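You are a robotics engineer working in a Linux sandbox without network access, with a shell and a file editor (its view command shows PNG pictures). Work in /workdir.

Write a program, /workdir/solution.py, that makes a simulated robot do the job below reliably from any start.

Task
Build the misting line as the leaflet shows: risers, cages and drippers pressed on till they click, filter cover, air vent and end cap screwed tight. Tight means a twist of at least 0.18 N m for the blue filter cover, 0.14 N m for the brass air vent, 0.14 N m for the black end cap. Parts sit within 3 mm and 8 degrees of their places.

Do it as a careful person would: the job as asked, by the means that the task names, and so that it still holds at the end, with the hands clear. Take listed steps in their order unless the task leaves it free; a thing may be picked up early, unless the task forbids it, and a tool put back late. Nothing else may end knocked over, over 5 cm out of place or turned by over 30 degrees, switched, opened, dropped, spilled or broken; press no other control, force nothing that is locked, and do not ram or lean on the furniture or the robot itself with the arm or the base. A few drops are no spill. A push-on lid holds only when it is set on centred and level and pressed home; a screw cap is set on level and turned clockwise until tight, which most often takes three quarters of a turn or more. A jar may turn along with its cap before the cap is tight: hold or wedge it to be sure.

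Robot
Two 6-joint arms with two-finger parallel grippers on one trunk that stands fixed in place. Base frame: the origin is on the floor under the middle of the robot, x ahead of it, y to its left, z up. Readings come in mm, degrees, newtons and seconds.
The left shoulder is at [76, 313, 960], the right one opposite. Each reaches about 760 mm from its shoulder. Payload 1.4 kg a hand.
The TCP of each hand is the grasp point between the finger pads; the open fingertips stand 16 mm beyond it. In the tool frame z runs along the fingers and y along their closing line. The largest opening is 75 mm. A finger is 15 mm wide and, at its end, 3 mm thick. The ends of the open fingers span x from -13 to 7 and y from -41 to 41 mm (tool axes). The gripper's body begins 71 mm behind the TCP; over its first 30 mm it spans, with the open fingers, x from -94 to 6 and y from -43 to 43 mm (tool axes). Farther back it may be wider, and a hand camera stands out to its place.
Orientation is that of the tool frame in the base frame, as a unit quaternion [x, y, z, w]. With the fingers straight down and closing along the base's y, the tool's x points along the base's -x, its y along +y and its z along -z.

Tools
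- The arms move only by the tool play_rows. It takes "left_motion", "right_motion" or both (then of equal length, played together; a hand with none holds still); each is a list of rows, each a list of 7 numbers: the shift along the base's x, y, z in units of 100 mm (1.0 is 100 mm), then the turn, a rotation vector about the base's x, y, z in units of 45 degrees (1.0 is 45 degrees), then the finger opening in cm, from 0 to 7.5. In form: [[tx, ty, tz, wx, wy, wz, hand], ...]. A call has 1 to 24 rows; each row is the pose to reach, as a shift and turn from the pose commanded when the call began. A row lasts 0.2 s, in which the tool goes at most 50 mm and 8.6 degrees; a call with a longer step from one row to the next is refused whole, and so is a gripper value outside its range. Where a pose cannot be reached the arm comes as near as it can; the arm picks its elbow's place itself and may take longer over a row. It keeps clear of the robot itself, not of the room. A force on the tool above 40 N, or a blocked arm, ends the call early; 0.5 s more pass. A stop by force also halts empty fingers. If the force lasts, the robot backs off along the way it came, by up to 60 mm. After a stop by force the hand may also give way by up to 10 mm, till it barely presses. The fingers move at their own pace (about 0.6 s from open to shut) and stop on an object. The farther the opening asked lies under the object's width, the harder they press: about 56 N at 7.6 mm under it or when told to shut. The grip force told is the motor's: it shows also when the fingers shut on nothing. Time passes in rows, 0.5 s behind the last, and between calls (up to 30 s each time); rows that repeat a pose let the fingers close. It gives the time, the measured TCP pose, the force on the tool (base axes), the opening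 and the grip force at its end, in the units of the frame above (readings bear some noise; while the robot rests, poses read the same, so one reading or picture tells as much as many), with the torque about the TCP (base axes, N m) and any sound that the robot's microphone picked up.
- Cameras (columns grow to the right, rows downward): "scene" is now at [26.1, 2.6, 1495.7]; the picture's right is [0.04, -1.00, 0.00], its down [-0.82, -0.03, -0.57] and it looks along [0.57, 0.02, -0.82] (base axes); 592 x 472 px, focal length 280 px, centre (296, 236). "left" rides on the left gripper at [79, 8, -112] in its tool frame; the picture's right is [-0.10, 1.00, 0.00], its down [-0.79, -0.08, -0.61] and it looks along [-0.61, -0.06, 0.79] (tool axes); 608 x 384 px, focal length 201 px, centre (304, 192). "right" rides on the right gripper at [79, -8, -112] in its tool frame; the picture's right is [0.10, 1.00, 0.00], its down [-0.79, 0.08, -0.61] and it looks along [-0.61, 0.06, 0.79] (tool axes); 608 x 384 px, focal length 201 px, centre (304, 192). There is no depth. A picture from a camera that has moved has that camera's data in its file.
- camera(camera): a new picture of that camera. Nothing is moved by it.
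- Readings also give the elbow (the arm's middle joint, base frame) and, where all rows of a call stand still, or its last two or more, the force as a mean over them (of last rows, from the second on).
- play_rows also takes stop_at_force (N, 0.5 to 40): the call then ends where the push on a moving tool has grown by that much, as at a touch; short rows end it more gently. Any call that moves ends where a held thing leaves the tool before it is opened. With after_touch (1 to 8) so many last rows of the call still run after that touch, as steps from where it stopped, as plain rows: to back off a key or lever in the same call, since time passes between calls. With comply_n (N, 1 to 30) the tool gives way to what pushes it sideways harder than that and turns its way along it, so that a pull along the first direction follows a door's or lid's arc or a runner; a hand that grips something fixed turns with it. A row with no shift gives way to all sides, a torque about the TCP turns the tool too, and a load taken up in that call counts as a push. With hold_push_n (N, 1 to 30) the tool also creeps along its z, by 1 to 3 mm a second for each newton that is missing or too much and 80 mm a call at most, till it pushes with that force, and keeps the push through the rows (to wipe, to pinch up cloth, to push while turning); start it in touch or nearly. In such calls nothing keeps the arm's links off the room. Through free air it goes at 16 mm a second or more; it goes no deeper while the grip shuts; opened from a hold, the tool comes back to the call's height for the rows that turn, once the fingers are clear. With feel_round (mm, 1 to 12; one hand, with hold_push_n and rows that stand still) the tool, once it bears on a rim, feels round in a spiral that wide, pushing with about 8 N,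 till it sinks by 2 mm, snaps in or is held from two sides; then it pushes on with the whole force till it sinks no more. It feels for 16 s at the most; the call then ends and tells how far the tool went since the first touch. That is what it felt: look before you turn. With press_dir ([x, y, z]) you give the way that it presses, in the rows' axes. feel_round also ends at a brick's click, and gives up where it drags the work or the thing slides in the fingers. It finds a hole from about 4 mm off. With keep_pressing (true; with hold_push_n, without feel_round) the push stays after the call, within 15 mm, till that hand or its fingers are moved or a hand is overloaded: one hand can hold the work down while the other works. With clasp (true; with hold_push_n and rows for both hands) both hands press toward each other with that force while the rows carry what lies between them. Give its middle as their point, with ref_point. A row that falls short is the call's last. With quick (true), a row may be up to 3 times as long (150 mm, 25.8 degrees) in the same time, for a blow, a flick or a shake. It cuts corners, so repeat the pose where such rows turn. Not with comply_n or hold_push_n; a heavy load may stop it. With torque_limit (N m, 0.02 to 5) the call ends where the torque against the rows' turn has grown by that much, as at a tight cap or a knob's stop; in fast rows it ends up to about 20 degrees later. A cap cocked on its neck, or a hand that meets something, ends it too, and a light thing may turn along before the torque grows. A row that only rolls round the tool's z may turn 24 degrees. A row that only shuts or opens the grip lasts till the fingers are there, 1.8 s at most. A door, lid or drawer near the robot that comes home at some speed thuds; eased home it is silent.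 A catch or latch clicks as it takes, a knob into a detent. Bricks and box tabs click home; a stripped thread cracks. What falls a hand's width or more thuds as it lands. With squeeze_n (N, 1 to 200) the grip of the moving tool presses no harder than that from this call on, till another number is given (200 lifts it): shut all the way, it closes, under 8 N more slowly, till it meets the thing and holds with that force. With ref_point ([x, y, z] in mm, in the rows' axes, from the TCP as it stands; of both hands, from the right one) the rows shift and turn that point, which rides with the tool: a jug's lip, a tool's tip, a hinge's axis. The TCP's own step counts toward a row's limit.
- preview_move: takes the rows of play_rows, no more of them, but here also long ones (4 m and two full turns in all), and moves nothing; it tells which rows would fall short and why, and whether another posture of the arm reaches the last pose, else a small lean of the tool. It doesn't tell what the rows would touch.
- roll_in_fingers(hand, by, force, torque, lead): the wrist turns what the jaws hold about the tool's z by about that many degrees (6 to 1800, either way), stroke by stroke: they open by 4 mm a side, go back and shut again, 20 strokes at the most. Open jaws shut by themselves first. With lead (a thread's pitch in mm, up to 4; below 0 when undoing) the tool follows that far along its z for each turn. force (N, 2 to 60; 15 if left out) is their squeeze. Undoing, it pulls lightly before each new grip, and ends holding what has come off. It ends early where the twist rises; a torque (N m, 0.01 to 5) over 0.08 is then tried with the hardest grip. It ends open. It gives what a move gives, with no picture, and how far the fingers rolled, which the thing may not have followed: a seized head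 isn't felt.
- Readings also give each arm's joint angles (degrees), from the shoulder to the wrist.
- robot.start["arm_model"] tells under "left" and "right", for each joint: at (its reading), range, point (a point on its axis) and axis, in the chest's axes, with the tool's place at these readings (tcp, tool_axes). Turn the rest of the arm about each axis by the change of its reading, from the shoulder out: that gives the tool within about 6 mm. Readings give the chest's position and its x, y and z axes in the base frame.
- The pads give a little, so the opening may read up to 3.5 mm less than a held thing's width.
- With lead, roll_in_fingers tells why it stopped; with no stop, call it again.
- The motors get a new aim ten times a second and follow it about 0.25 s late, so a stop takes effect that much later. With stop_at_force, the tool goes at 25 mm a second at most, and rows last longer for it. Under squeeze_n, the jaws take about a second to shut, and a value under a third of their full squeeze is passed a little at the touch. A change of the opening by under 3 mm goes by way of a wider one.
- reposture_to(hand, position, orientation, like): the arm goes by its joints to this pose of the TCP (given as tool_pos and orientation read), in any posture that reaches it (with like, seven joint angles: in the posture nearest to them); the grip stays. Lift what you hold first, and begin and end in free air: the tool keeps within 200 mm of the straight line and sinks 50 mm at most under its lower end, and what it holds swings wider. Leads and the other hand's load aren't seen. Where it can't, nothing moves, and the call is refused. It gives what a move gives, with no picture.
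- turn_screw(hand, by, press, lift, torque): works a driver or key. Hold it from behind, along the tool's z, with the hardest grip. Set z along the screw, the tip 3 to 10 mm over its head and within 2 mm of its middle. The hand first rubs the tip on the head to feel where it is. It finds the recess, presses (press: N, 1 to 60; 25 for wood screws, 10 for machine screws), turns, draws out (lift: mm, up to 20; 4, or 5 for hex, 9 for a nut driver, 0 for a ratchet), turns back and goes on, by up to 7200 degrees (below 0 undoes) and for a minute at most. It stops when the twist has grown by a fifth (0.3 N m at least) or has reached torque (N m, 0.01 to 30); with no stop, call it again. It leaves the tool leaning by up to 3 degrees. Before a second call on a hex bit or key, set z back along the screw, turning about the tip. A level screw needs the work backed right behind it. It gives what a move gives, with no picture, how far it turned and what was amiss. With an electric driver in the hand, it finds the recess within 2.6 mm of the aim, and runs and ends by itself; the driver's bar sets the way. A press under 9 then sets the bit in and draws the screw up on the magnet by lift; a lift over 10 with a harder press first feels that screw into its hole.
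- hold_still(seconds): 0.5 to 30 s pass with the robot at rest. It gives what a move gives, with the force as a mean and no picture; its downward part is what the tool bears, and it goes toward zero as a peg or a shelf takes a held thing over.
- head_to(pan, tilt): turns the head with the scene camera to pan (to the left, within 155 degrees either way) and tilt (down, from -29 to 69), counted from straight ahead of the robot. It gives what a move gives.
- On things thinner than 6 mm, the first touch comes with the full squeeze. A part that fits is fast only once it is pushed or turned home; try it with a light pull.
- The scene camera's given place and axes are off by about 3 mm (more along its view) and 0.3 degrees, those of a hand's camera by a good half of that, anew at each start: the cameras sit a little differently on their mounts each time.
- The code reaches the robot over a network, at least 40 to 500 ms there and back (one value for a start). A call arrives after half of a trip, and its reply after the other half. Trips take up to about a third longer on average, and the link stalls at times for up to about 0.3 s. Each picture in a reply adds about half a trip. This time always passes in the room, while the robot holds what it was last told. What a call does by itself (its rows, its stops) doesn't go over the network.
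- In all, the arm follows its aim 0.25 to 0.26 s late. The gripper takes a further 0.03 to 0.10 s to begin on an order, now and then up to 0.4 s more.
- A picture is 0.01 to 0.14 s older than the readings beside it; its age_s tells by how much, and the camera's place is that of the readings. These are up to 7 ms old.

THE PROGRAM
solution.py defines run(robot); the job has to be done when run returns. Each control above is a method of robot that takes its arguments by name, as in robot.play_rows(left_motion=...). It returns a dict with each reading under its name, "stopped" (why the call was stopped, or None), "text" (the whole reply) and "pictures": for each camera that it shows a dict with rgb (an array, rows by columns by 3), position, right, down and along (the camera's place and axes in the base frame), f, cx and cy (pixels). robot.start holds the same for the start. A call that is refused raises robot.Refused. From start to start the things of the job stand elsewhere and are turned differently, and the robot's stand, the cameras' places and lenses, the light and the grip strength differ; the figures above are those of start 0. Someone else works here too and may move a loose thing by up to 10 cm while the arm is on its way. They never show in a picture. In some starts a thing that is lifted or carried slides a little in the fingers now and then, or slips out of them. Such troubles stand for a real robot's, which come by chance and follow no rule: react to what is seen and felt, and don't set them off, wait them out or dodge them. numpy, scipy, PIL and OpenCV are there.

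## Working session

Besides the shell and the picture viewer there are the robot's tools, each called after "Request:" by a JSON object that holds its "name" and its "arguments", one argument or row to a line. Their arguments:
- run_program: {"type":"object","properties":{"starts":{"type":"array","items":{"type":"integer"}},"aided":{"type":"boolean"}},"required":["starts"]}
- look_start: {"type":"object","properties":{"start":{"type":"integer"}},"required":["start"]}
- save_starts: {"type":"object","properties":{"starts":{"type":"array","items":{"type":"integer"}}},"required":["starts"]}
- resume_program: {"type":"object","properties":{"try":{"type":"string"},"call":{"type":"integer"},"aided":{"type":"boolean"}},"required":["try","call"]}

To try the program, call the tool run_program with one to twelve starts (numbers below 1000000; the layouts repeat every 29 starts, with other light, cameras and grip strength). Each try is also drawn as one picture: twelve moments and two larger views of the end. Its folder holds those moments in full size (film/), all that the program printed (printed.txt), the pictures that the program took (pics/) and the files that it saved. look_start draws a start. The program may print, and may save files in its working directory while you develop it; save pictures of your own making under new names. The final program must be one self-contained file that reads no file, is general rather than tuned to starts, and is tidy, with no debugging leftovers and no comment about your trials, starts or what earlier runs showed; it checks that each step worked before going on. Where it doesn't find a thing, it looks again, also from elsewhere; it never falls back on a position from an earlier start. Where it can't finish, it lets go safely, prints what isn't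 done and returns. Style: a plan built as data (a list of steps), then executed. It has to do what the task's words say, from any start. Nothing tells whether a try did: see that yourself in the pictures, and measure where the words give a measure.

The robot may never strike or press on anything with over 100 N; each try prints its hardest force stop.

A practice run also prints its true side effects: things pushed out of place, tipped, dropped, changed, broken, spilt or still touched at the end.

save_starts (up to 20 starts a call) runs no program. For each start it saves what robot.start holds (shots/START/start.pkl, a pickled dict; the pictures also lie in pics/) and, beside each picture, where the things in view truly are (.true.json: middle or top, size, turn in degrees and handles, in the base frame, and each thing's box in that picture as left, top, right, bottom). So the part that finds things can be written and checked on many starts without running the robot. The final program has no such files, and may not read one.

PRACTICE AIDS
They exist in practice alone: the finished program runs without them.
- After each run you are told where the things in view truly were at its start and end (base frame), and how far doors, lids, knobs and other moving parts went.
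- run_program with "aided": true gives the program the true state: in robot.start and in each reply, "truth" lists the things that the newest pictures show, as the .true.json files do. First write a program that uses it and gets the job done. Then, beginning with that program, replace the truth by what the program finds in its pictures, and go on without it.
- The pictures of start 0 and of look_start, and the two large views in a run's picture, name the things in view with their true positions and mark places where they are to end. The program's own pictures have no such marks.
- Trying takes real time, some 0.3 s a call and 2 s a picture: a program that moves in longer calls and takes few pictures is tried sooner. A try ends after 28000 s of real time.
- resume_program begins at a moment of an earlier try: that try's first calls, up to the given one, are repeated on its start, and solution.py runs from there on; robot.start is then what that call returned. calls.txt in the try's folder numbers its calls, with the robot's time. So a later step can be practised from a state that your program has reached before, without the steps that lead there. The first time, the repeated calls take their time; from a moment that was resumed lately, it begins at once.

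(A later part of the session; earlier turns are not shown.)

Request:
{"name": "run_program", "arguments": {
  "starts": [1015,1016,1017,1019,1020,1026,1030,1034,1040,1041,1042,1043]
}}

```text
start 1015: the program ran to its end; ended at 1915 s after 1051 calls; force stops 0; side effects: none; picture: runs/033_start1015/film.png
truly, at the start (base frame, mm): orange nozzle middle [513.0, -68.0, 768.0], turned -105.0 degrees; white spinner middle [406.0, 112.0, 745.0], turned -91.0 degrees; orange nozzle middle [502.0, -109.0, 768.0], turned -105.0 degrees; white spinner middle [388.0, 34.0, 745.0], turned -104.0 degrees; orange nozzle middle [491.0, -151.0, 768.0], turned -105.0 degrees; white spinner middle [430.0, 24.0, 745.0], turned -83.0 degrees; filter screen middle [544.0, 382.0, 775.0], turned -108.0 degrees; rubber seal middle [475.0, 265.0, 758.0], turned -81.0 degrees; green riser middle [495.0, 97.0, 790.0], turned -98.0 degrees; grey cage middle [418.0, -250.0, 761.0], turned -77.0 degrees; yellow riser middle [508.0, 186.0, 790.0], turned -98.0 degrees; grey cage middle [585.0, -282.0, 761.0], turned -56.0 degrees; blue riser middle [502.0, 141.0, 790.0], turned -98.0 degrees; grey cage middle [664.0, -251.0, 761.0], turned -77.0 degrees; red dripper middle [489.0, 52.0, 764.0], turned -98.0 degrees; red dripper middle [482.0, 8.0, 764.0], turned -98.0 degrees
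truly, at the end (base frame, mm): orange nozzle middle [625.0, -20.0, 881.0], turned -104.0 degrees; white spinner middle [626.0, -20.0, 892.0], turned -115.0 degrees; orange nozzle middle [625.0, 41.0, 881.0], turned -88.0 degrees; white spinner middle [625.0, 101.0, 892.0], turned -85.0 degrees; orange nozzle middle [625.0, 100.0, 881.0], turned -79.0 degrees; white spinner middle [626.0, 41.0, 892.0], turned -67.0 degrees; rubber seal middle [624.0, 230.0, 797.0], turned -89.0 degrees; green riser middle [625.0, 100.0, 833.0], turned -93.0 degrees; grey cage middle [625.0, 100.0, 888.0], turned -39.0 degrees; yellow riser middle [625.0, 40.0, 833.0], turned -109.0 degrees; grey cage middle [625.0, 40.0, 888.0], turned -27.0 degrees; blue riser middle [625.0, -20.0, 833.0], turned -116.0 degrees; grey cage middle [625.0, -20.0, 888.0], turned -54.0 degrees; red dripper middle [625.0, -115.0, 807.0], turned -159.0 degrees; red dripper middle [625.0, -73.0, 807.0], turned -112.0 degrees; blue filter cover middle [625.0, 230.0, 839.0], turned -115.0 degrees
The misting line is built.

start 1016: the program ran to its end; ended at 2095 s after 1108 calls; force stops 0; side effects: none; picture: runs/033_start1016/film.png
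truly, at the start (base frame, mm): orange nozzle middle [552.0, -110.0, 768.0], turned -116.0 degrees; white spinner middle [414.0, 91.0, 745.0], turned -78.0 degrees; orange nozzle middle [533.0, -148.0, 768.0], turned -116.0 degrees; white spinner middle [406.0, 160.0, 745.0], turned -116.0 degrees; orange nozzle middle [514.0, -187.0, 768.0], turned -116.0 degrees; white spinner middle [432.0, 12.0, 745.0], turned -95.0 degrees; filter screen middle [489.0, 341.0, 775.0], turned -86.0 degrees; rubber seal middle [513.0, 277.0, 758.0], turned -88.0 degrees; green riser middle [496.0, 82.0, 790.0], turned -99.0 degrees; grey cage middle [415.0, -183.0, 761.0], turned -106.0 degrees; yellow riser middle [509.0, 171.0, 790.0], turned -99.0 degrees; grey cage middle [599.0, -278.0, 761.0], turned -65.0 degrees; blue riser middle [502.0, 126.0, 790.0], turned -99.0 degrees; grey cage middle [711.0, -186.0, 761.0], turned -68.0 degrees; red dripper middle [489.0, 37.0, 764.0], turned -99.0 degrees; red dripper middle [482.0, -7.0, 764.0], turned -99.0 degrees
truly, at the end (base frame, mm): orange nozzle middle [626.0, 99.0, 881.0], turned -98.0 degrees; white spinner middle [626.0, 99.0, 892.0], turned -67.0 degrees; orange nozzle middle [625.0, 40.0, 881.0], turned -96.0 degrees; white spinner middle [626.0, 39.0, 892.0], turned -118.0 degrees; orange nozzle middle [625.0, -20.0, 881.0], turned -102.0 degrees; white spinner middle [626.0, -19.0, 892.0], turned -110.0 degrees; rubber seal middle [625.0, 229.0, 797.0], turned -118.0 degrees; green riser middle [625.0, 100.0, 833.0], turned -93.0 degrees; grey cage middle [625.0, 100.0, 888.0], turned -72.0 degrees; yellow riser middle [625.0, 40.0, 833.0], turned -108.0 degrees; grey cage middle [625.0, 40.0, 888.0],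 turned -37.0 degrees; blue riser middle [625.0, -20.0, 833.0], turned -117.0 degrees; grey cage middle [625.0, -20.0, 888.0], turned -39.0 degrees; red dripper middle [625.0, -115.0, 807.0], turned -125.0 degrees; red dripper middle [625.0, -73.0, 807.0], turned -111.0 degrees; blue filter cover middle [625.0, 230.0, 839.0], turned -141.0 degrees
The misting line is built.

start 1017: the program ran to its end; ended at 1883 s after 1016 calls; force stops 0; side effects: none; picture: runs/033_start1017/film.png
truly, at the start (base frame, mm): orange nozzle middle [503.0, -115.0, 768.0], turned -66.0 degrees; white spinner middle [416.0, 104.0, 745.0], turned -100.0 degrees; orange nozzle middle [520.0, -154.0, 768.0], turned -66.0 degrees; white spinner middle [417.0, 42.0, 745.0], turned -86.0 degrees; orange nozzle middle [537.0, -193.0, 768.0], turned -66.0 degrees; white spinner middle [482.0, -48.0, 745.0], turned -115.0 degrees; filter screen middle [551.0, 381.0, 775.0], turned -98.0 degrees; rubber seal middle [458.0, 277.0, 758.0], turned -130.0 degrees; green riser middle [507.0, 98.0, 790.0], turned -78.0 degrees; grey cage middle [400.0, -185.0, 761.0], turned -94.0 degrees; yellow riser middle [488.0, 186.0, 790.0], turned -78.0 degrees; grey cage middle [573.0, -298.0, 761.0], turned -58.0 degrees; blue riser middle [497.0, 142.0, 790.0], turned -78.0 degrees; red dripper middle [517.0, 54.0, 764.0], turned -78.0 degrees; red dripper middle [526.0, 10.0, 764.0], turned -78.0 degrees; blue filter cover middle [670.0, 341.0, 779.0], turned -57.0 degrees
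truly, at the end (base frame, mm): orange nozzle middle [625.0, 100.0, 881.0], turned -42.0 degrees; white spinner middle [626.0, 41.0, 892.0], turned -97.0 degrees; orange nozzle middle [625.0, 41.0, 881.0], turned -45.0 degrees; white spinner middle [625.0, 100.0, 892.0], turned -70.0 degrees; orange nozzle middle [626.0, -20.0, 881.0], turned -52.0 degrees; white spinner middle [626.0, -19.0, 892.0], turned -119.0 degrees; rubber seal middle [625.0, 230.0, 797.0], turned -133.0 degrees; green riser middle [625.0, 100.0, 833.0], turned -74.0 degrees; grey cage middle [625.0, 100.0, 888.0], turned -58.0 degrees; yellow riser middle [625.0, 40.0, 833.0], turned -88.0 degrees; grey cage middle [625.0, 40.0, 888.0], turned -28.0 degrees; blue riser middle [625.0, -20.0, 833.0], turned -98.0 degrees; grey cage middle [625.0, -20.0, 888.0], turned -75.0 degrees; red dripper middle [625.0, -115.0, 807.0], turned -124.0 degrees; red dripper middle [625.0, -73.0, 807.0], turned -89.0 degrees; blue filter cover middle [625.0, 230.0, 839.0], turned -80.0 degrees
blue cage: the right arm was stopped: stopped in row 9 (right hand): the arm was blocked; the commanded pose is now the measured one
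The misting line is built.

start 1019: the program ran to its end; ended at 2157 s after 1023 calls; force stops 0; side effects: none; picture: runs/033_start1019/film.png
truly, at the start (base frame, mm): orange nozzle middle [509.0, -102.0, 768.0], turned -98.0 degrees; white spinner middle [450.0, 137.0, 745.0], turned -96.0 degrees; orange nozzle middle [503.0, -145.0, 768.0], turned -98.0 degrees; white spinner middle [439.0, 43.0, 745.0], turned -66.0 degrees; orange nozzle middle [496.0, -188.0, 768.0], turned -98.0 degrees; white spinner middle [450.0, -17.0, 745.0], turned -79.0 degrees; filter screen middle [570.0, 262.0, 775.0], turned -77.0 degrees; rubber seal middle [505.0, 277.0, 758.0], turned -95.0 degrees; green riser middle [499.0, 100.0, 790.0], turned -90.0 degrees; grey cage middle [403.0, -243.0, 761.0], turned -95.0 degrees; yellow riser middle [500.0, 190.0, 790.0], turned -90.0 degrees; grey cage middle [455.0, -270.0, 761.0], turned -130.0 degrees; blue riser middle [499.0, 145.0, 790.0], turned -90.0 degrees; grey cage middle [784.0, -182.0, 761.0], turned -62.0 degrees; red dripper middle [499.0, 55.0, 764.0], turned -90.0 degrees; red dripper middle [499.0, 10.0, 764.0], turned -90.0 degrees
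truly, at the end (base frame, mm): orange nozzle middle [625.0, 40.0, 881.0], turned -82.0 degrees; white spinner middle [626.0, 39.0, 892.0], turned -98.0 degrees; orange nozzle middle [625.0, 100.0, 881.0], turned -73.0 degrees; white spinner middle [626.0, -20.0, 892.0], turned -82.0 degrees; orange nozzle middle [626.0, -20.0, 881.0], turned -86.0 degrees; white spinner middle [626.0, 100.0, 892.0], turned -59.0 degrees; rubber seal middle [624.0, 230.0, 797.0], turned -99.0 degrees; green riser middle [625.0, 100.0, 833.0], turned -86.0 degrees; grey cage middle [625.0, 100.0, 888.0], turned -54.0 degrees; yellow riser middle [625.0, 40.0, 833.0], turned -101.0 degrees; grey cage middle [625.0, 40.0, 888.0], turned -104.0 degrees; blue riser middle [625.0, -20.0, 833.0], turned -109.0 degrees; grey cage middle [625.0, -20.0, 888.0], turned -52.0 degrees; red dripper middle [625.0, -115.0, 807.0], turned -124.0 degrees; red dripper middle [625.0, -73.0, 807.0], turned -103.0 degrees; blue filter cover middle [625.0, 230.0, 839.0], turned -101.0 degrees
The misting line is built.

start 1020: the program ran to its end; ended at 2378 s after 1016 calls; force stops 0; side effects: none; picture: runs/033_start1020/film.png
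truly, at the start (base frame, mm): orange nozzle middle [488.0, -127.0, 768.0], turned -91.0 degrees; white spinner middle [389.0, 110.0, 745.0], turned -88.0 degrees; orange nozzle middle [487.0, -170.0, 768.0], turned -91.0 degrees; white spinner middle [446.0, 127.0, 745.0], turned -79.0 degrees; orange nozzle middle [486.0, -213.0, 768.0], turned -91.0 degrees; white spinner middle [390.0, -23.0, 745.0], turned -65.0 degrees; filter screen middle [551.0, 233.0, 775.0], turned -95.0 degrees; rubber seal middle [459.0, 283.0, 758.0], turned -91.0 degrees; green riser middle [522.0, 72.0, 790.0], turned -94.0 degrees; grey cage middle [454.0, -273.0, 761.0], turned -106.0 degrees; yellow riser middle [527.0, 162.0, 790.0], turned -94.0 degrees; grey cage middle [520.0, -301.0, 761.0], turned -79.0 degrees; blue riser middle [525.0, 117.0, 790.0], turned -94.0 degrees; grey cage middle [694.0, -177.0, 761.0], turned -117.0 degrees; red dripper middle [519.0, 28.0, 764.0], turned -94.0 degrees; red dripper middle [516.0, -17.0, 764.0], turned -94.0 degrees
truly, at the end (base frame, mm): orange nozzle middle [625.0, 40.0, 881.0], turned -71.0 degrees; white spinner middle [626.0, 40.0, 892.0], turned -84.0 degrees; orange nozzle middle [625.0, 100.0, 881.0], turned -64.0 degrees; white spinner middle [625.0, -20.0, 892.0], turned -101.0 degrees; orange nozzle middle [625.0, -20.0, 881.0], turned -75.0 degrees; white spinner middle [625.0, 100.0, 892.0], turned -39.0 degrees; rubber seal middle [624.0, 230.0, 797.0], turned -96.0 degrees; green riser middle [625.0, 100.0, 833.0], turned -88.0 degrees; grey cage middle [625.0, 100.0, 888.0], turned -71.0 degrees; yellow riser middle [625.0, 40.0, 833.0], turned -103.0 degrees; grey cage middle [625.0, 40.0, 888.0], turned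 -47.0 degrees; blue riser middle [625.0, -20.0, 833.0], turned -110.0 degrees; grey cage middle [625.0, -20.0, 888.0], turned -96.0 degrees; red dripper middle [625.0, -115.0, 807.0], turned -125.0 degrees; red dripper middle [625.0, -73.0, 807.0], turned -103.0 degrees; blue filter cover middle [625.0, 230.0, 839.0], turned -76.0 degrees
dripper 2: the dripper doesn't go home
The misting line is built.

start 1026: the program ran to its end; ended at 2337 s after 1058 calls; force stops 0; side effects: none; picture: runs/033_start1026/film.png
truly, at the start (base frame, mm): orange nozzle middle [488.0, -83.0, 768.0], turned -77.0 degrees; white spinner middle [393.0, 13.0, 745.0], turned -80.0 degrees; orange nozzle middle [498.0, -125.0, 768.0], turned -77.0 degrees; white spinner middle [436.0, 88.0, 745.0], turned -58.0 degrees; orange nozzle middle [508.0, -166.0, 768.0], turned -77.0 degrees; white spinner middle [428.0, -29.0, 745.0], turned -65.0 degrees; filter screen middle [533.0, 218.0, 775.0], turned -128.0 degrees; rubber seal middle [414.0, 201.0, 758.0], turned -102.0 degrees; green riser middle [522.0, 70.0, 790.0], turned -70.0 degrees; grey cage middle [497.0, -290.0, 761.0], turned -126.0 degrees; yellow riser middle [491.0, 154.0, 790.0], turned -70.0 degrees; grey cage middle [581.0, -264.0, 761.0], turned -63.0 degrees; blue riser middle [507.0, 112.0, 790.0], turned -70.0 degrees; grey cage middle [766.0, -244.0, 761.0], turned -126.0 degrees; red dripper middle [538.0, 28.0, 764.0], turned -70.0 degrees; red dripper middle [554.0, -14.0, 764.0], turned -70.0 degrees
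truly, at the end (base frame, mm): orange nozzle middle [625.0, 40.0, 881.0], turned -61.0 degrees; white spinner middle [626.0, 40.0, 892.0], turned -62.0 degrees; orange nozzle middle [625.0, 100.0, 881.0], turned -53.0 degrees; orange nozzle middle [625.0, -20.0, 881.0], turned -69.0 degrees; white spinner middle [625.0, 101.0, 892.0], turned -43.0 degrees; rubber seal middle [625.0, 230.0, 797.0], turned -92.0 degrees; green riser middle [625.0, 100.0, 833.0], turned -64.0 degrees; grey cage middle [625.0, 100.0, 888.0], turned -91.0 degrees; yellow riser middle [625.0, 40.0, 833.0], turned -76.0 degrees; grey cage middle [625.0, 40.0, 888.0], turned -36.0 degrees; blue riser middle [625.0, -20.0, 833.0], turned -85.0 degrees; grey cage middle [625.0, -20.0, 888.0], turned -104.0 degrees; red dripper middle [625.0, -115.0, 807.0], turned -142.0 degrees; red dripper middle [625.0, -73.0, 807.0], turned -78.0 degrees; blue filter cover middle [625.0, 230.0, 839.0], turned -80.0 degrees; brass air vent middle [625.0, 158.0, 814.0], turned -69.0 degrees
The misting line is built.

start 1030: the program ran to its end; ended at 2081 s after 1084 calls; force stops 0; side effects: none; picture: runs/033_start1030/film.png
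truly, at the start (base frame, mm): orange nozzle middle [530.0, -120.0, 768.0], turned -93.0 degrees; white spinner middle [458.0, 18.0, 745.0], turned -75.0 degrees; orange nozzle middle [528.0, -163.0, 768.0], turned -93.0 degrees; white spinner middle [398.0, 23.0, 745.0], turned -83.0 degrees; orange nozzle middle [525.0, -206.0, 768.0], turned -93.0 degrees; white spinner middle [395.0, 76.0, 745.0], turned -70.0 degrees; filter screen middle [498.0, 313.0, 775.0], turned -68.0 degrees; rubber seal middle [499.0, 248.0, 758.0], turned -100.0 degrees; green riser middle [513.0, 80.0, 790.0], turned -86.0 degrees; grey cage middle [444.0, -187.0, 761.0], turned -116.0 degrees; yellow riser middle [507.0, 170.0, 790.0], turned -86.0 degrees; grey cage middle [519.0, -289.0, 761.0], turned -71.0 degrees; blue riser middle [510.0, 125.0, 790.0], turned -86.0 degrees; grey cage middle [787.0, -171.0, 761.0], turned -117.0 degrees; red dripper middle [516.0, 35.0, 764.0], turned -86.0 degrees; red dripper middle [520.0, -10.0, 764.0], turned -86.0 degrees
truly, at the end (base frame, mm): orange nozzle middle [626.0, 100.0, 881.0], turned -73.0 degrees; white spinner middle [626.0, -20.0, 892.0], turned -86.0 degrees; orange nozzle middle [626.0, 40.0, 881.0], turned -73.0 degrees; white spinner middle [626.0, 100.0, 892.0], turned -65.0 degrees; orange nozzle middle [626.0, -20.0, 881.0], turned -77.0 degrees; white spinner middle [626.0, 39.0, 892.0], turned -61.0 degrees; rubber seal middle [625.0, 229.0, 797.0], turned -107.0 degrees; green riser middle [625.0, 100.0, 833.0], turned -81.0 degrees; grey cage middle [625.0, 100.0, 888.0], turned -83.0 degrees; yellow riser middle [625.0, 40.0, 833.0], turned -95.0 degrees; grey cage middle [625.0, 40.0, 888.0], turned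 -43.0 degrees; blue riser middle [625.0, -20.0, 833.0], turned -104.0 degrees; grey cage middle [625.0, -20.0, 888.0], turned -119.0 degrees; red dripper middle [625.0, -115.0, 807.0], turned -108.0 degrees; red dripper middle [625.0, -73.0, 807.0], turned -97.0 degrees; blue filter cover middle [625.0, 230.0, 839.0], turned -120.0 degrees
dripper 2: the dripper doesn't go home
dripper 2: the dripper doesn't go home
The misting line is built.

start 1034: the program ran to its end; ended at 2026 s after 1033 calls; force stops 0; side effects: none; picture: runs/033_start1034/film.png
truly, at the start (base frame, mm): orange nozzle middle [493.0, -86.0, 768.0], turned -70.0 degrees; white spinner middle [434.0, 90.0, 745.0], turned -119.0 degrees; orange nozzle middle [508.0, -126.0, 768.0], turned -70.0 degrees; white spinner middle [456.0, -21.0, 745.0], turned -77.0 degrees; orange nozzle middle [522.0, -166.0, 768.0], turned -70.0 degrees; white spinner middle [399.0, 32.0, 745.0], turned -64.0 degrees; filter screen middle [433.0, 324.0, 775.0], turned -71.0 degrees; rubber seal middle [529.0, 280.0, 758.0], turned -77.0 degrees; green riser middle [509.0, 97.0, 790.0], turned -93.0 degrees; grey cage middle [534.0, -286.0, 761.0], turned -110.0 degrees; yellow riser middle [514.0, 187.0, 790.0], turned -93.0 degrees; grey cage middle [717.0, -302.0, 761.0], turned -83.0 degrees; blue riser middle [512.0, 142.0, 790.0], turned -93.0 degrees; grey cage middle [618.0, -262.0, 761.0], turned -123.0 degrees; red dripper middle [507.0, 52.0, 764.0], turned -93.0 degrees; red dripper middle [504.0, 7.0, 764.0], turned -93.0 degrees
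truly, at the end (base frame, mm): orange nozzle middle [625.0, 40.0, 881.0], turned -52.0 degrees; white spinner middle [625.0, 39.0, 892.0], turned -115.0 degrees; orange nozzle middle [626.0, 100.0, 881.0], turned -47.0 degrees; white spinner middle [625.0, -20.0, 892.0], turned -88.0 degrees; orange nozzle middle [625.0, -20.0, 881.0], turned -60.0 degrees; white spinner middle [626.0, 100.0, 892.0], turned -45.0 degrees; rubber seal middle [625.0, 231.0, 797.0], turned -82.0 degrees; green riser middle [625.0, 100.0, 833.0], turned -90.0 degrees; grey cage middle [625.0, 100.0, 888.0], turned -76.0 degrees; yellow riser middle [625.0, 40.0, 833.0], turned -104.0 degrees; grey cage middle [696.0, -240.0, 755.0], turned -88.0 degrees; blue riser middle [625.0, -20.0, 833.0], turned -111.0 degrees; grey cage middle [625.0, 40.0, 888.0], turned -95.0 degrees; red dripper middle [625.0, -115.0, 807.0], turned -120.0 degrees; red dripper middle [625.0, -73.0, 807.0], turned -105.0 degrees; blue filter cover middle [625.0, 230.0, 839.0], turned -126.0 degrees
yellow cage: the right arm was stopped: stopped in row 8 (right hand): the held thing left the tool; the commanded pose is now the measured one
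blue cage: no cage is in sight
blue cage: the cage isn't where it was
blue cage: no way to bring a cage to its place
blue cage: no way to bring a cage to its place
blue cage: no way to bring a cage to its place
blue cage: no way to bring a cage to its place
blue cage: no way to bring a cage to its place
Not done: blue cage

start 1040: the program ran to its end; ended at 2086 s after 1050 calls; force stops 0; side effects: none; picture: runs/033_start1040/film.png
truly, at the start (base frame, mm): orange nozzle middle [528.0, -93.0, 768.0], turned -115.0 degrees; white spinner middle [466.0, 81.0, 745.0], turned -107.0 degrees; orange nozzle middle [510.0, -132.0, 768.0], turned -115.0 degrees; white spinner middle [407.0, 60.0, 745.0], turned -106.0 degrees; orange nozzle middle [492.0, -171.0, 768.0], turned -115.0 degrees; white spinner middle [451.0, 40.0, 745.0], turned -106.0 degrees; filter screen middle [559.0, 288.0, 775.0], turned -73.0 degrees; rubber seal middle [417.0, 215.0, 758.0], turned -92.0 degrees; green riser middle [525.0, 72.0, 790.0], turned -86.0 degrees; grey cage middle [561.0, -321.0, 761.0], turned -110.0 degrees; yellow riser middle [520.0, 162.0, 790.0], turned -86.0 degrees; grey cage middle [539.0, -254.0, 761.0], turned -77.0 degrees; blue riser middle [522.0, 117.0, 790.0], turned -86.0 degrees; grey cage middle [751.0, -239.0, 761.0], turned -88.0 degrees; red dripper middle [528.0, 27.0, 764.0], turned -86.0 degrees; red dripper middle [531.0, -18.0, 764.0], turned -86.0 degrees
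truly, at the end (base frame, mm): orange nozzle middle [625.0, -20.0, 881.0], turned -113.0 degrees; orange nozzle middle [625.0, 100.0, 881.0], turned -92.0 degrees; white spinner middle [626.0, 100.0, 892.0], turned -92.0 degrees; orange nozzle middle [625.0, 40.0, 881.0], turned -93.0 degrees; white spinner middle [625.0, 40.0, 892.0], turned -96.0 degrees; rubber seal middle [625.0, 230.0, 797.0], turned -85.0 degrees; green riser middle [625.0, 100.0, 833.0], turned -80.0 degrees; grey cage middle [625.0, 40.0, 888.0], turned -75.0 degrees; yellow riser middle [625.0, 40.0, 833.0], turned -95.0 degrees; grey cage middle [625.0, 100.0, 888.0], turned -46.0 degrees; blue riser middle [625.0, -20.0, 833.0], turned -103.0 degrees; grey cage middle [625.0, -20.0, 888.0], turned -67.0 degrees; red dripper middle [625.0, -115.0, 807.0], turned -116.0 degrees; red dripper middle [625.0, -73.0, 807.0], turned -95.0 degrees; blue filter cover middle [625.0, 230.0, 839.0], turned -94.0 degrees; brass air vent middle [625.0, 158.0, 814.0], turned -64.0 degrees
The misting line is built.

start 1041: the program ran to its end; ended at 2136 s after 1015 calls; force stops 0; side effects: none; picture: runs/033_start1041/film.png
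truly, at the start (base frame, mm): orange nozzle middle [523.0, -122.0, 768.0], turned -111.0 degrees; white spinner middle [407.0, 135.0, 745.0], turned -92.0 degrees; orange nozzle middle [508.0, -162.0, 768.0], turned -111.0 degrees; white spinner middle [387.0, -5.0, 745.0], turned -95.0 degrees; orange nozzle middle [493.0, -203.0, 768.0], turned -111.0 degrees; white spinner middle [427.0, -30.0, 745.0], turned -101.0 degrees; filter screen middle [566.0, 297.0, 775.0], turned -115.0 degrees; rubber seal middle [441.0, 260.0, 758.0], turned -107.0 degrees; green riser middle [500.0, 72.0, 790.0], turned -80.0 degrees; grey cage middle [574.0, -327.0, 761.0], turned -75.0 degrees; yellow riser middle [485.0, 160.0, 790.0], turned -80.0 degrees; grey cage middle [594.0, -265.0, 761.0], turned -79.0 degrees; blue riser middle [493.0, 116.0, 790.0], turned -80.0 degrees; grey cage middle [671.0, -266.0, 761.0], turned -121.0 degrees; red dripper middle [508.0, 27.0, 764.0], turned -80.0 degrees; red dripper middle [515.0, -17.0, 764.0], turned -80.0 degrees
truly, at the end (base frame, mm): orange nozzle middle [625.0, 100.0, 881.0], turned -88.0 degrees; white spinner middle [625.0, 40.0, 892.0], turned -91.0 degrees; orange nozzle middle [625.0, 40.0, 881.0], turned -90.0 degrees; white spinner middle [626.0, 101.0, 892.0], turned -70.0 degrees; orange nozzle middle [625.0, -20.0, 881.0], turned -95.0 degrees; rubber seal middle [625.0, 230.0, 797.0], turned -108.0 degrees; green riser middle [625.0, 100.0, 833.0], turned -73.0 degrees; grey cage middle [625.0, 100.0, 888.0], turned -37.0 degrees; yellow riser middle [625.0, 40.0, 833.0], turned -87.0 degrees; grey cage middle [625.0, -20.0, 888.0], turned -56.0 degrees; blue riser middle [625.0, -20.0, 833.0],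 turned -98.0 degrees; grey cage middle [625.0, 40.0, 888.0], turned -92.0 degrees; red dripper middle [625.0, -115.0, 807.0], turned -110.0 degrees; red dripper middle [625.0, -73.0, 807.0], turned -90.0 degrees; blue filter cover middle [625.0, 230.0, 839.0], turned -99.0 degrees; brass air vent middle [625.0, 158.0, 814.0], turned -91.0 degrees
The misting line is built.

start 1042: the program ran to its end; ended at 2277 s after 1174 calls; force stops 0; side effects: none; picture: runs/033_start1042/film.png
truly, at the start (base frame, mm): orange nozzle middle [529.0, -99.0, 768.0], turned -82.0 degrees; white spinner middle [424.0, 181.0, 745.0], turned -73.0 degrees; orange nozzle middle [535.0, -142.0, 768.0], turned -82.0 degrees; white spinner middle [421.0, 29.0, 745.0], turned -99.0 degrees; orange nozzle middle [541.0, -185.0, 768.0], turned -82.0 degrees; white spinner middle [419.0, -31.0, 745.0], turned -98.0 degrees; filter screen middle [550.0, 300.0, 775.0], turned -125.0 degrees; rubber seal middle [454.0, 260.0, 758.0], turned -95.0 degrees; green riser middle [484.0, 97.0, 790.0], turned -86.0 degrees; grey cage middle [611.0, -319.0, 761.0], turned -59.0 degrees; yellow riser middle [478.0, 187.0, 790.0], turned -86.0 degrees; grey cage middle [532.0, -281.0, 761.0], turned -118.0 degrees; blue riser middle [481.0, 142.0, 790.0], turned -86.0 degrees; grey cage middle [751.0, -197.0, 761.0], turned -102.0 degrees; red dripper middle [488.0, 53.0, 764.0], turned -86.0 degrees; red dripper middle [491.0, 8.0, 764.0], turned -86.0 degrees
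truly, at the end (base frame, mm): orange nozzle middle [625.0, 100.0, 881.0], turned -64.0 degrees; orange nozzle middle [625.0, 39.0, 881.0], turned -59.0 degrees; white spinner middle [625.0, 39.0, 892.0], turned -70.0 degrees; orange nozzle middle [626.0, -20.0, 881.0], turned -70.0 degrees; white spinner middle [625.0, 100.0, 892.0], turned -75.0 degrees; rubber seal middle [625.0, 230.0, 797.0], turned -72.0 degrees; green riser middle [625.0, 100.0, 833.0], turned -80.0 degrees; grey cage middle [625.0, 40.0, 888.0], turned -25.0 degrees; yellow riser middle [625.0, 40.0, 833.0], turned -97.0 degrees; grey cage middle [625.0, 100.0, 888.0], turned -86.0 degrees; blue riser middle [625.0, -20.0, 833.0], turned -105.0 degrees; grey cage middle [625.0, -20.0, 888.0], turned -91.0 degrees; red dripper middle [625.0, -115.0, 807.0], turned -120.0 degrees; red dripper middle [625.0, -73.0, 807.0], turned -101.0 degrees; blue filter cover middle [625.0, 230.0, 839.0], turned -110.0 degrees; brass air vent middle [625.0, 158.0, 814.0], turned -60.0 degrees
The misting line is built.

start 1043: the program ran to its end; ended at 2769 s after 1195 calls; force stops 0; side effects: none; picture: runs/033_start1043/film.png
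truly, at the start (base frame, mm): orange nozzle middle [520.0, -120.0, 768.0], turned -88.0 degrees; white spinner middle [554.0, 104.0, 745.0], turned -108.0 degrees; orange nozzle middle [521.0, -163.0, 768.0], turned -88.0 degrees; white spinner middle [397.0, 103.0, 745.0], turned -89.0 degrees; orange nozzle middle [522.0, -206.0, 768.0], turned -88.0 degrees; white spinner middle [539.0, -34.0, 745.0], turned -84.0 degrees; filter screen middle [413.0, 216.0, 775.0], turned -82.0 degrees; rubber seal middle [527.0, 263.0, 758.0], turned -108.0 degrees; green riser middle [485.0, 93.0, 790.0], turned -88.0 degrees; grey cage middle [475.0, -267.0, 761.0], turned -100.0 degrees; yellow riser middle [482.0, 183.0, 790.0], turned -88.0 degrees; grey cage middle [589.0, -289.0, 761.0], turned -88.0 degrees; blue riser middle [483.0, 138.0, 790.0], turned -88.0 degrees; grey cage middle [660.0, -300.0, 761.0], turned -63.0 degrees; red dripper middle [487.0, 48.0, 764.0], turned -88.0 degrees; red dripper middle [489.0, 3.0, 764.0], turned -88.0 degrees
truly, at the end (base frame, mm): orange nozzle middle [625.0, 100.0, 881.0], turned -66.0 degrees; white spinner middle [626.0, 40.0, 892.0], turned -110.0 degrees; orange nozzle middle [626.0, 40.0, 881.0], turned -66.0 degrees; white spinner middle [626.0, 101.0, 892.0], turned -80.0 degrees; orange nozzle middle [626.0, -20.0, 881.0], turned -73.0 degrees; white spinner middle [626.0, -19.0, 892.0], turned -85.0 degrees; rubber seal middle [624.0, 230.0, 797.0], turned -99.0 degrees; green riser middle [625.0, 100.0, 833.0], turned -82.0 degrees; grey cage middle [625.0, 100.0, 888.0], turned -66.0 degrees; yellow riser middle [625.0, 40.0, 833.0], turned -98.0 degrees; grey cage middle [625.0, -20.0, 888.0], turned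 -61.0 degrees; blue riser middle [625.0, -20.0, 833.0], turned -107.0 degrees; grey cage middle [625.0, 40.0, 888.0], turned -32.0 degrees; red dripper middle [625.0, -115.0, 807.0], turned -121.0 degrees; red dripper middle [625.0, -73.0, 807.0], turned -101.0 degrees; blue filter cover middle [625.0, 230.0, 839.0], turned -145.0 degrees
The misting line is built.
```

```bash
cd /workdir; ls; ls -d */ | head -30; wc -l solution.py dev/src/*; cmp solution.py tmp/final_v1.py && echo same
```

```text
dev
pics
runs
shots
solution.py
start0
tmp
dev/
pics/
runs/
shots/
start0/
tmp/
  1727 solution.py
   218 dev/src/1_geometry.py
   113 dev/src/2_kit.py
   205 dev/src/3_vision.py
   274 dev/src/4_world.py
   216 dev/src/5_arm.py
   208 dev/src/6_rig.py
   192 dev/src/7_handling.py
   324 dev/src/8_job.py
  3477 total
same
```

```bash
cd /workdir; find . -maxdepth 2 -name '033*' | head -20
```

```text
./runs/033_start1026
./runs/033_start1034
./runs/033_start1043
./runs/033_start1015
./runs/033_start1030
./runs/033_start1040
./runs/033_start1020
./runs/033_start1042
./runs/033_start1041
./runs/033_start1017
./runs/033_start1016
./runs/033_start1019
```

```bash
cd /workdir; ls runs/033_start1034 runs/033_start1034/film; cat runs/033_start1034/printed.txt
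```

```text
runs/033_start1034:
calls.txt
film
film.png
pics
printed.txt
solution.py

runs/033_start1034/film:
00_0s.png
01_73s.png
02_123s.png
03_241s.png
04_490s.png
05_680s.png
06_940s.png
07_1168s.png
08_1598s.png
09_1954s.png
10_2009s.png
11_2026s.png
yellow cage: the right arm was stopped: stopped in row 8 (right hand): the held thing left the tool; the commanded pose is now the measured one
blue cage: no cage is in sight
blue cage: the cage isn't where it was
blue cage: no way to bring a cage to its place
blue cage: no way to bring a cage to its place
blue cage: no way to bring a cage to its place
blue cage: no way to bring a cage to its place
blue cage: no way to bring a cage to its place
Not done: blue cage
```

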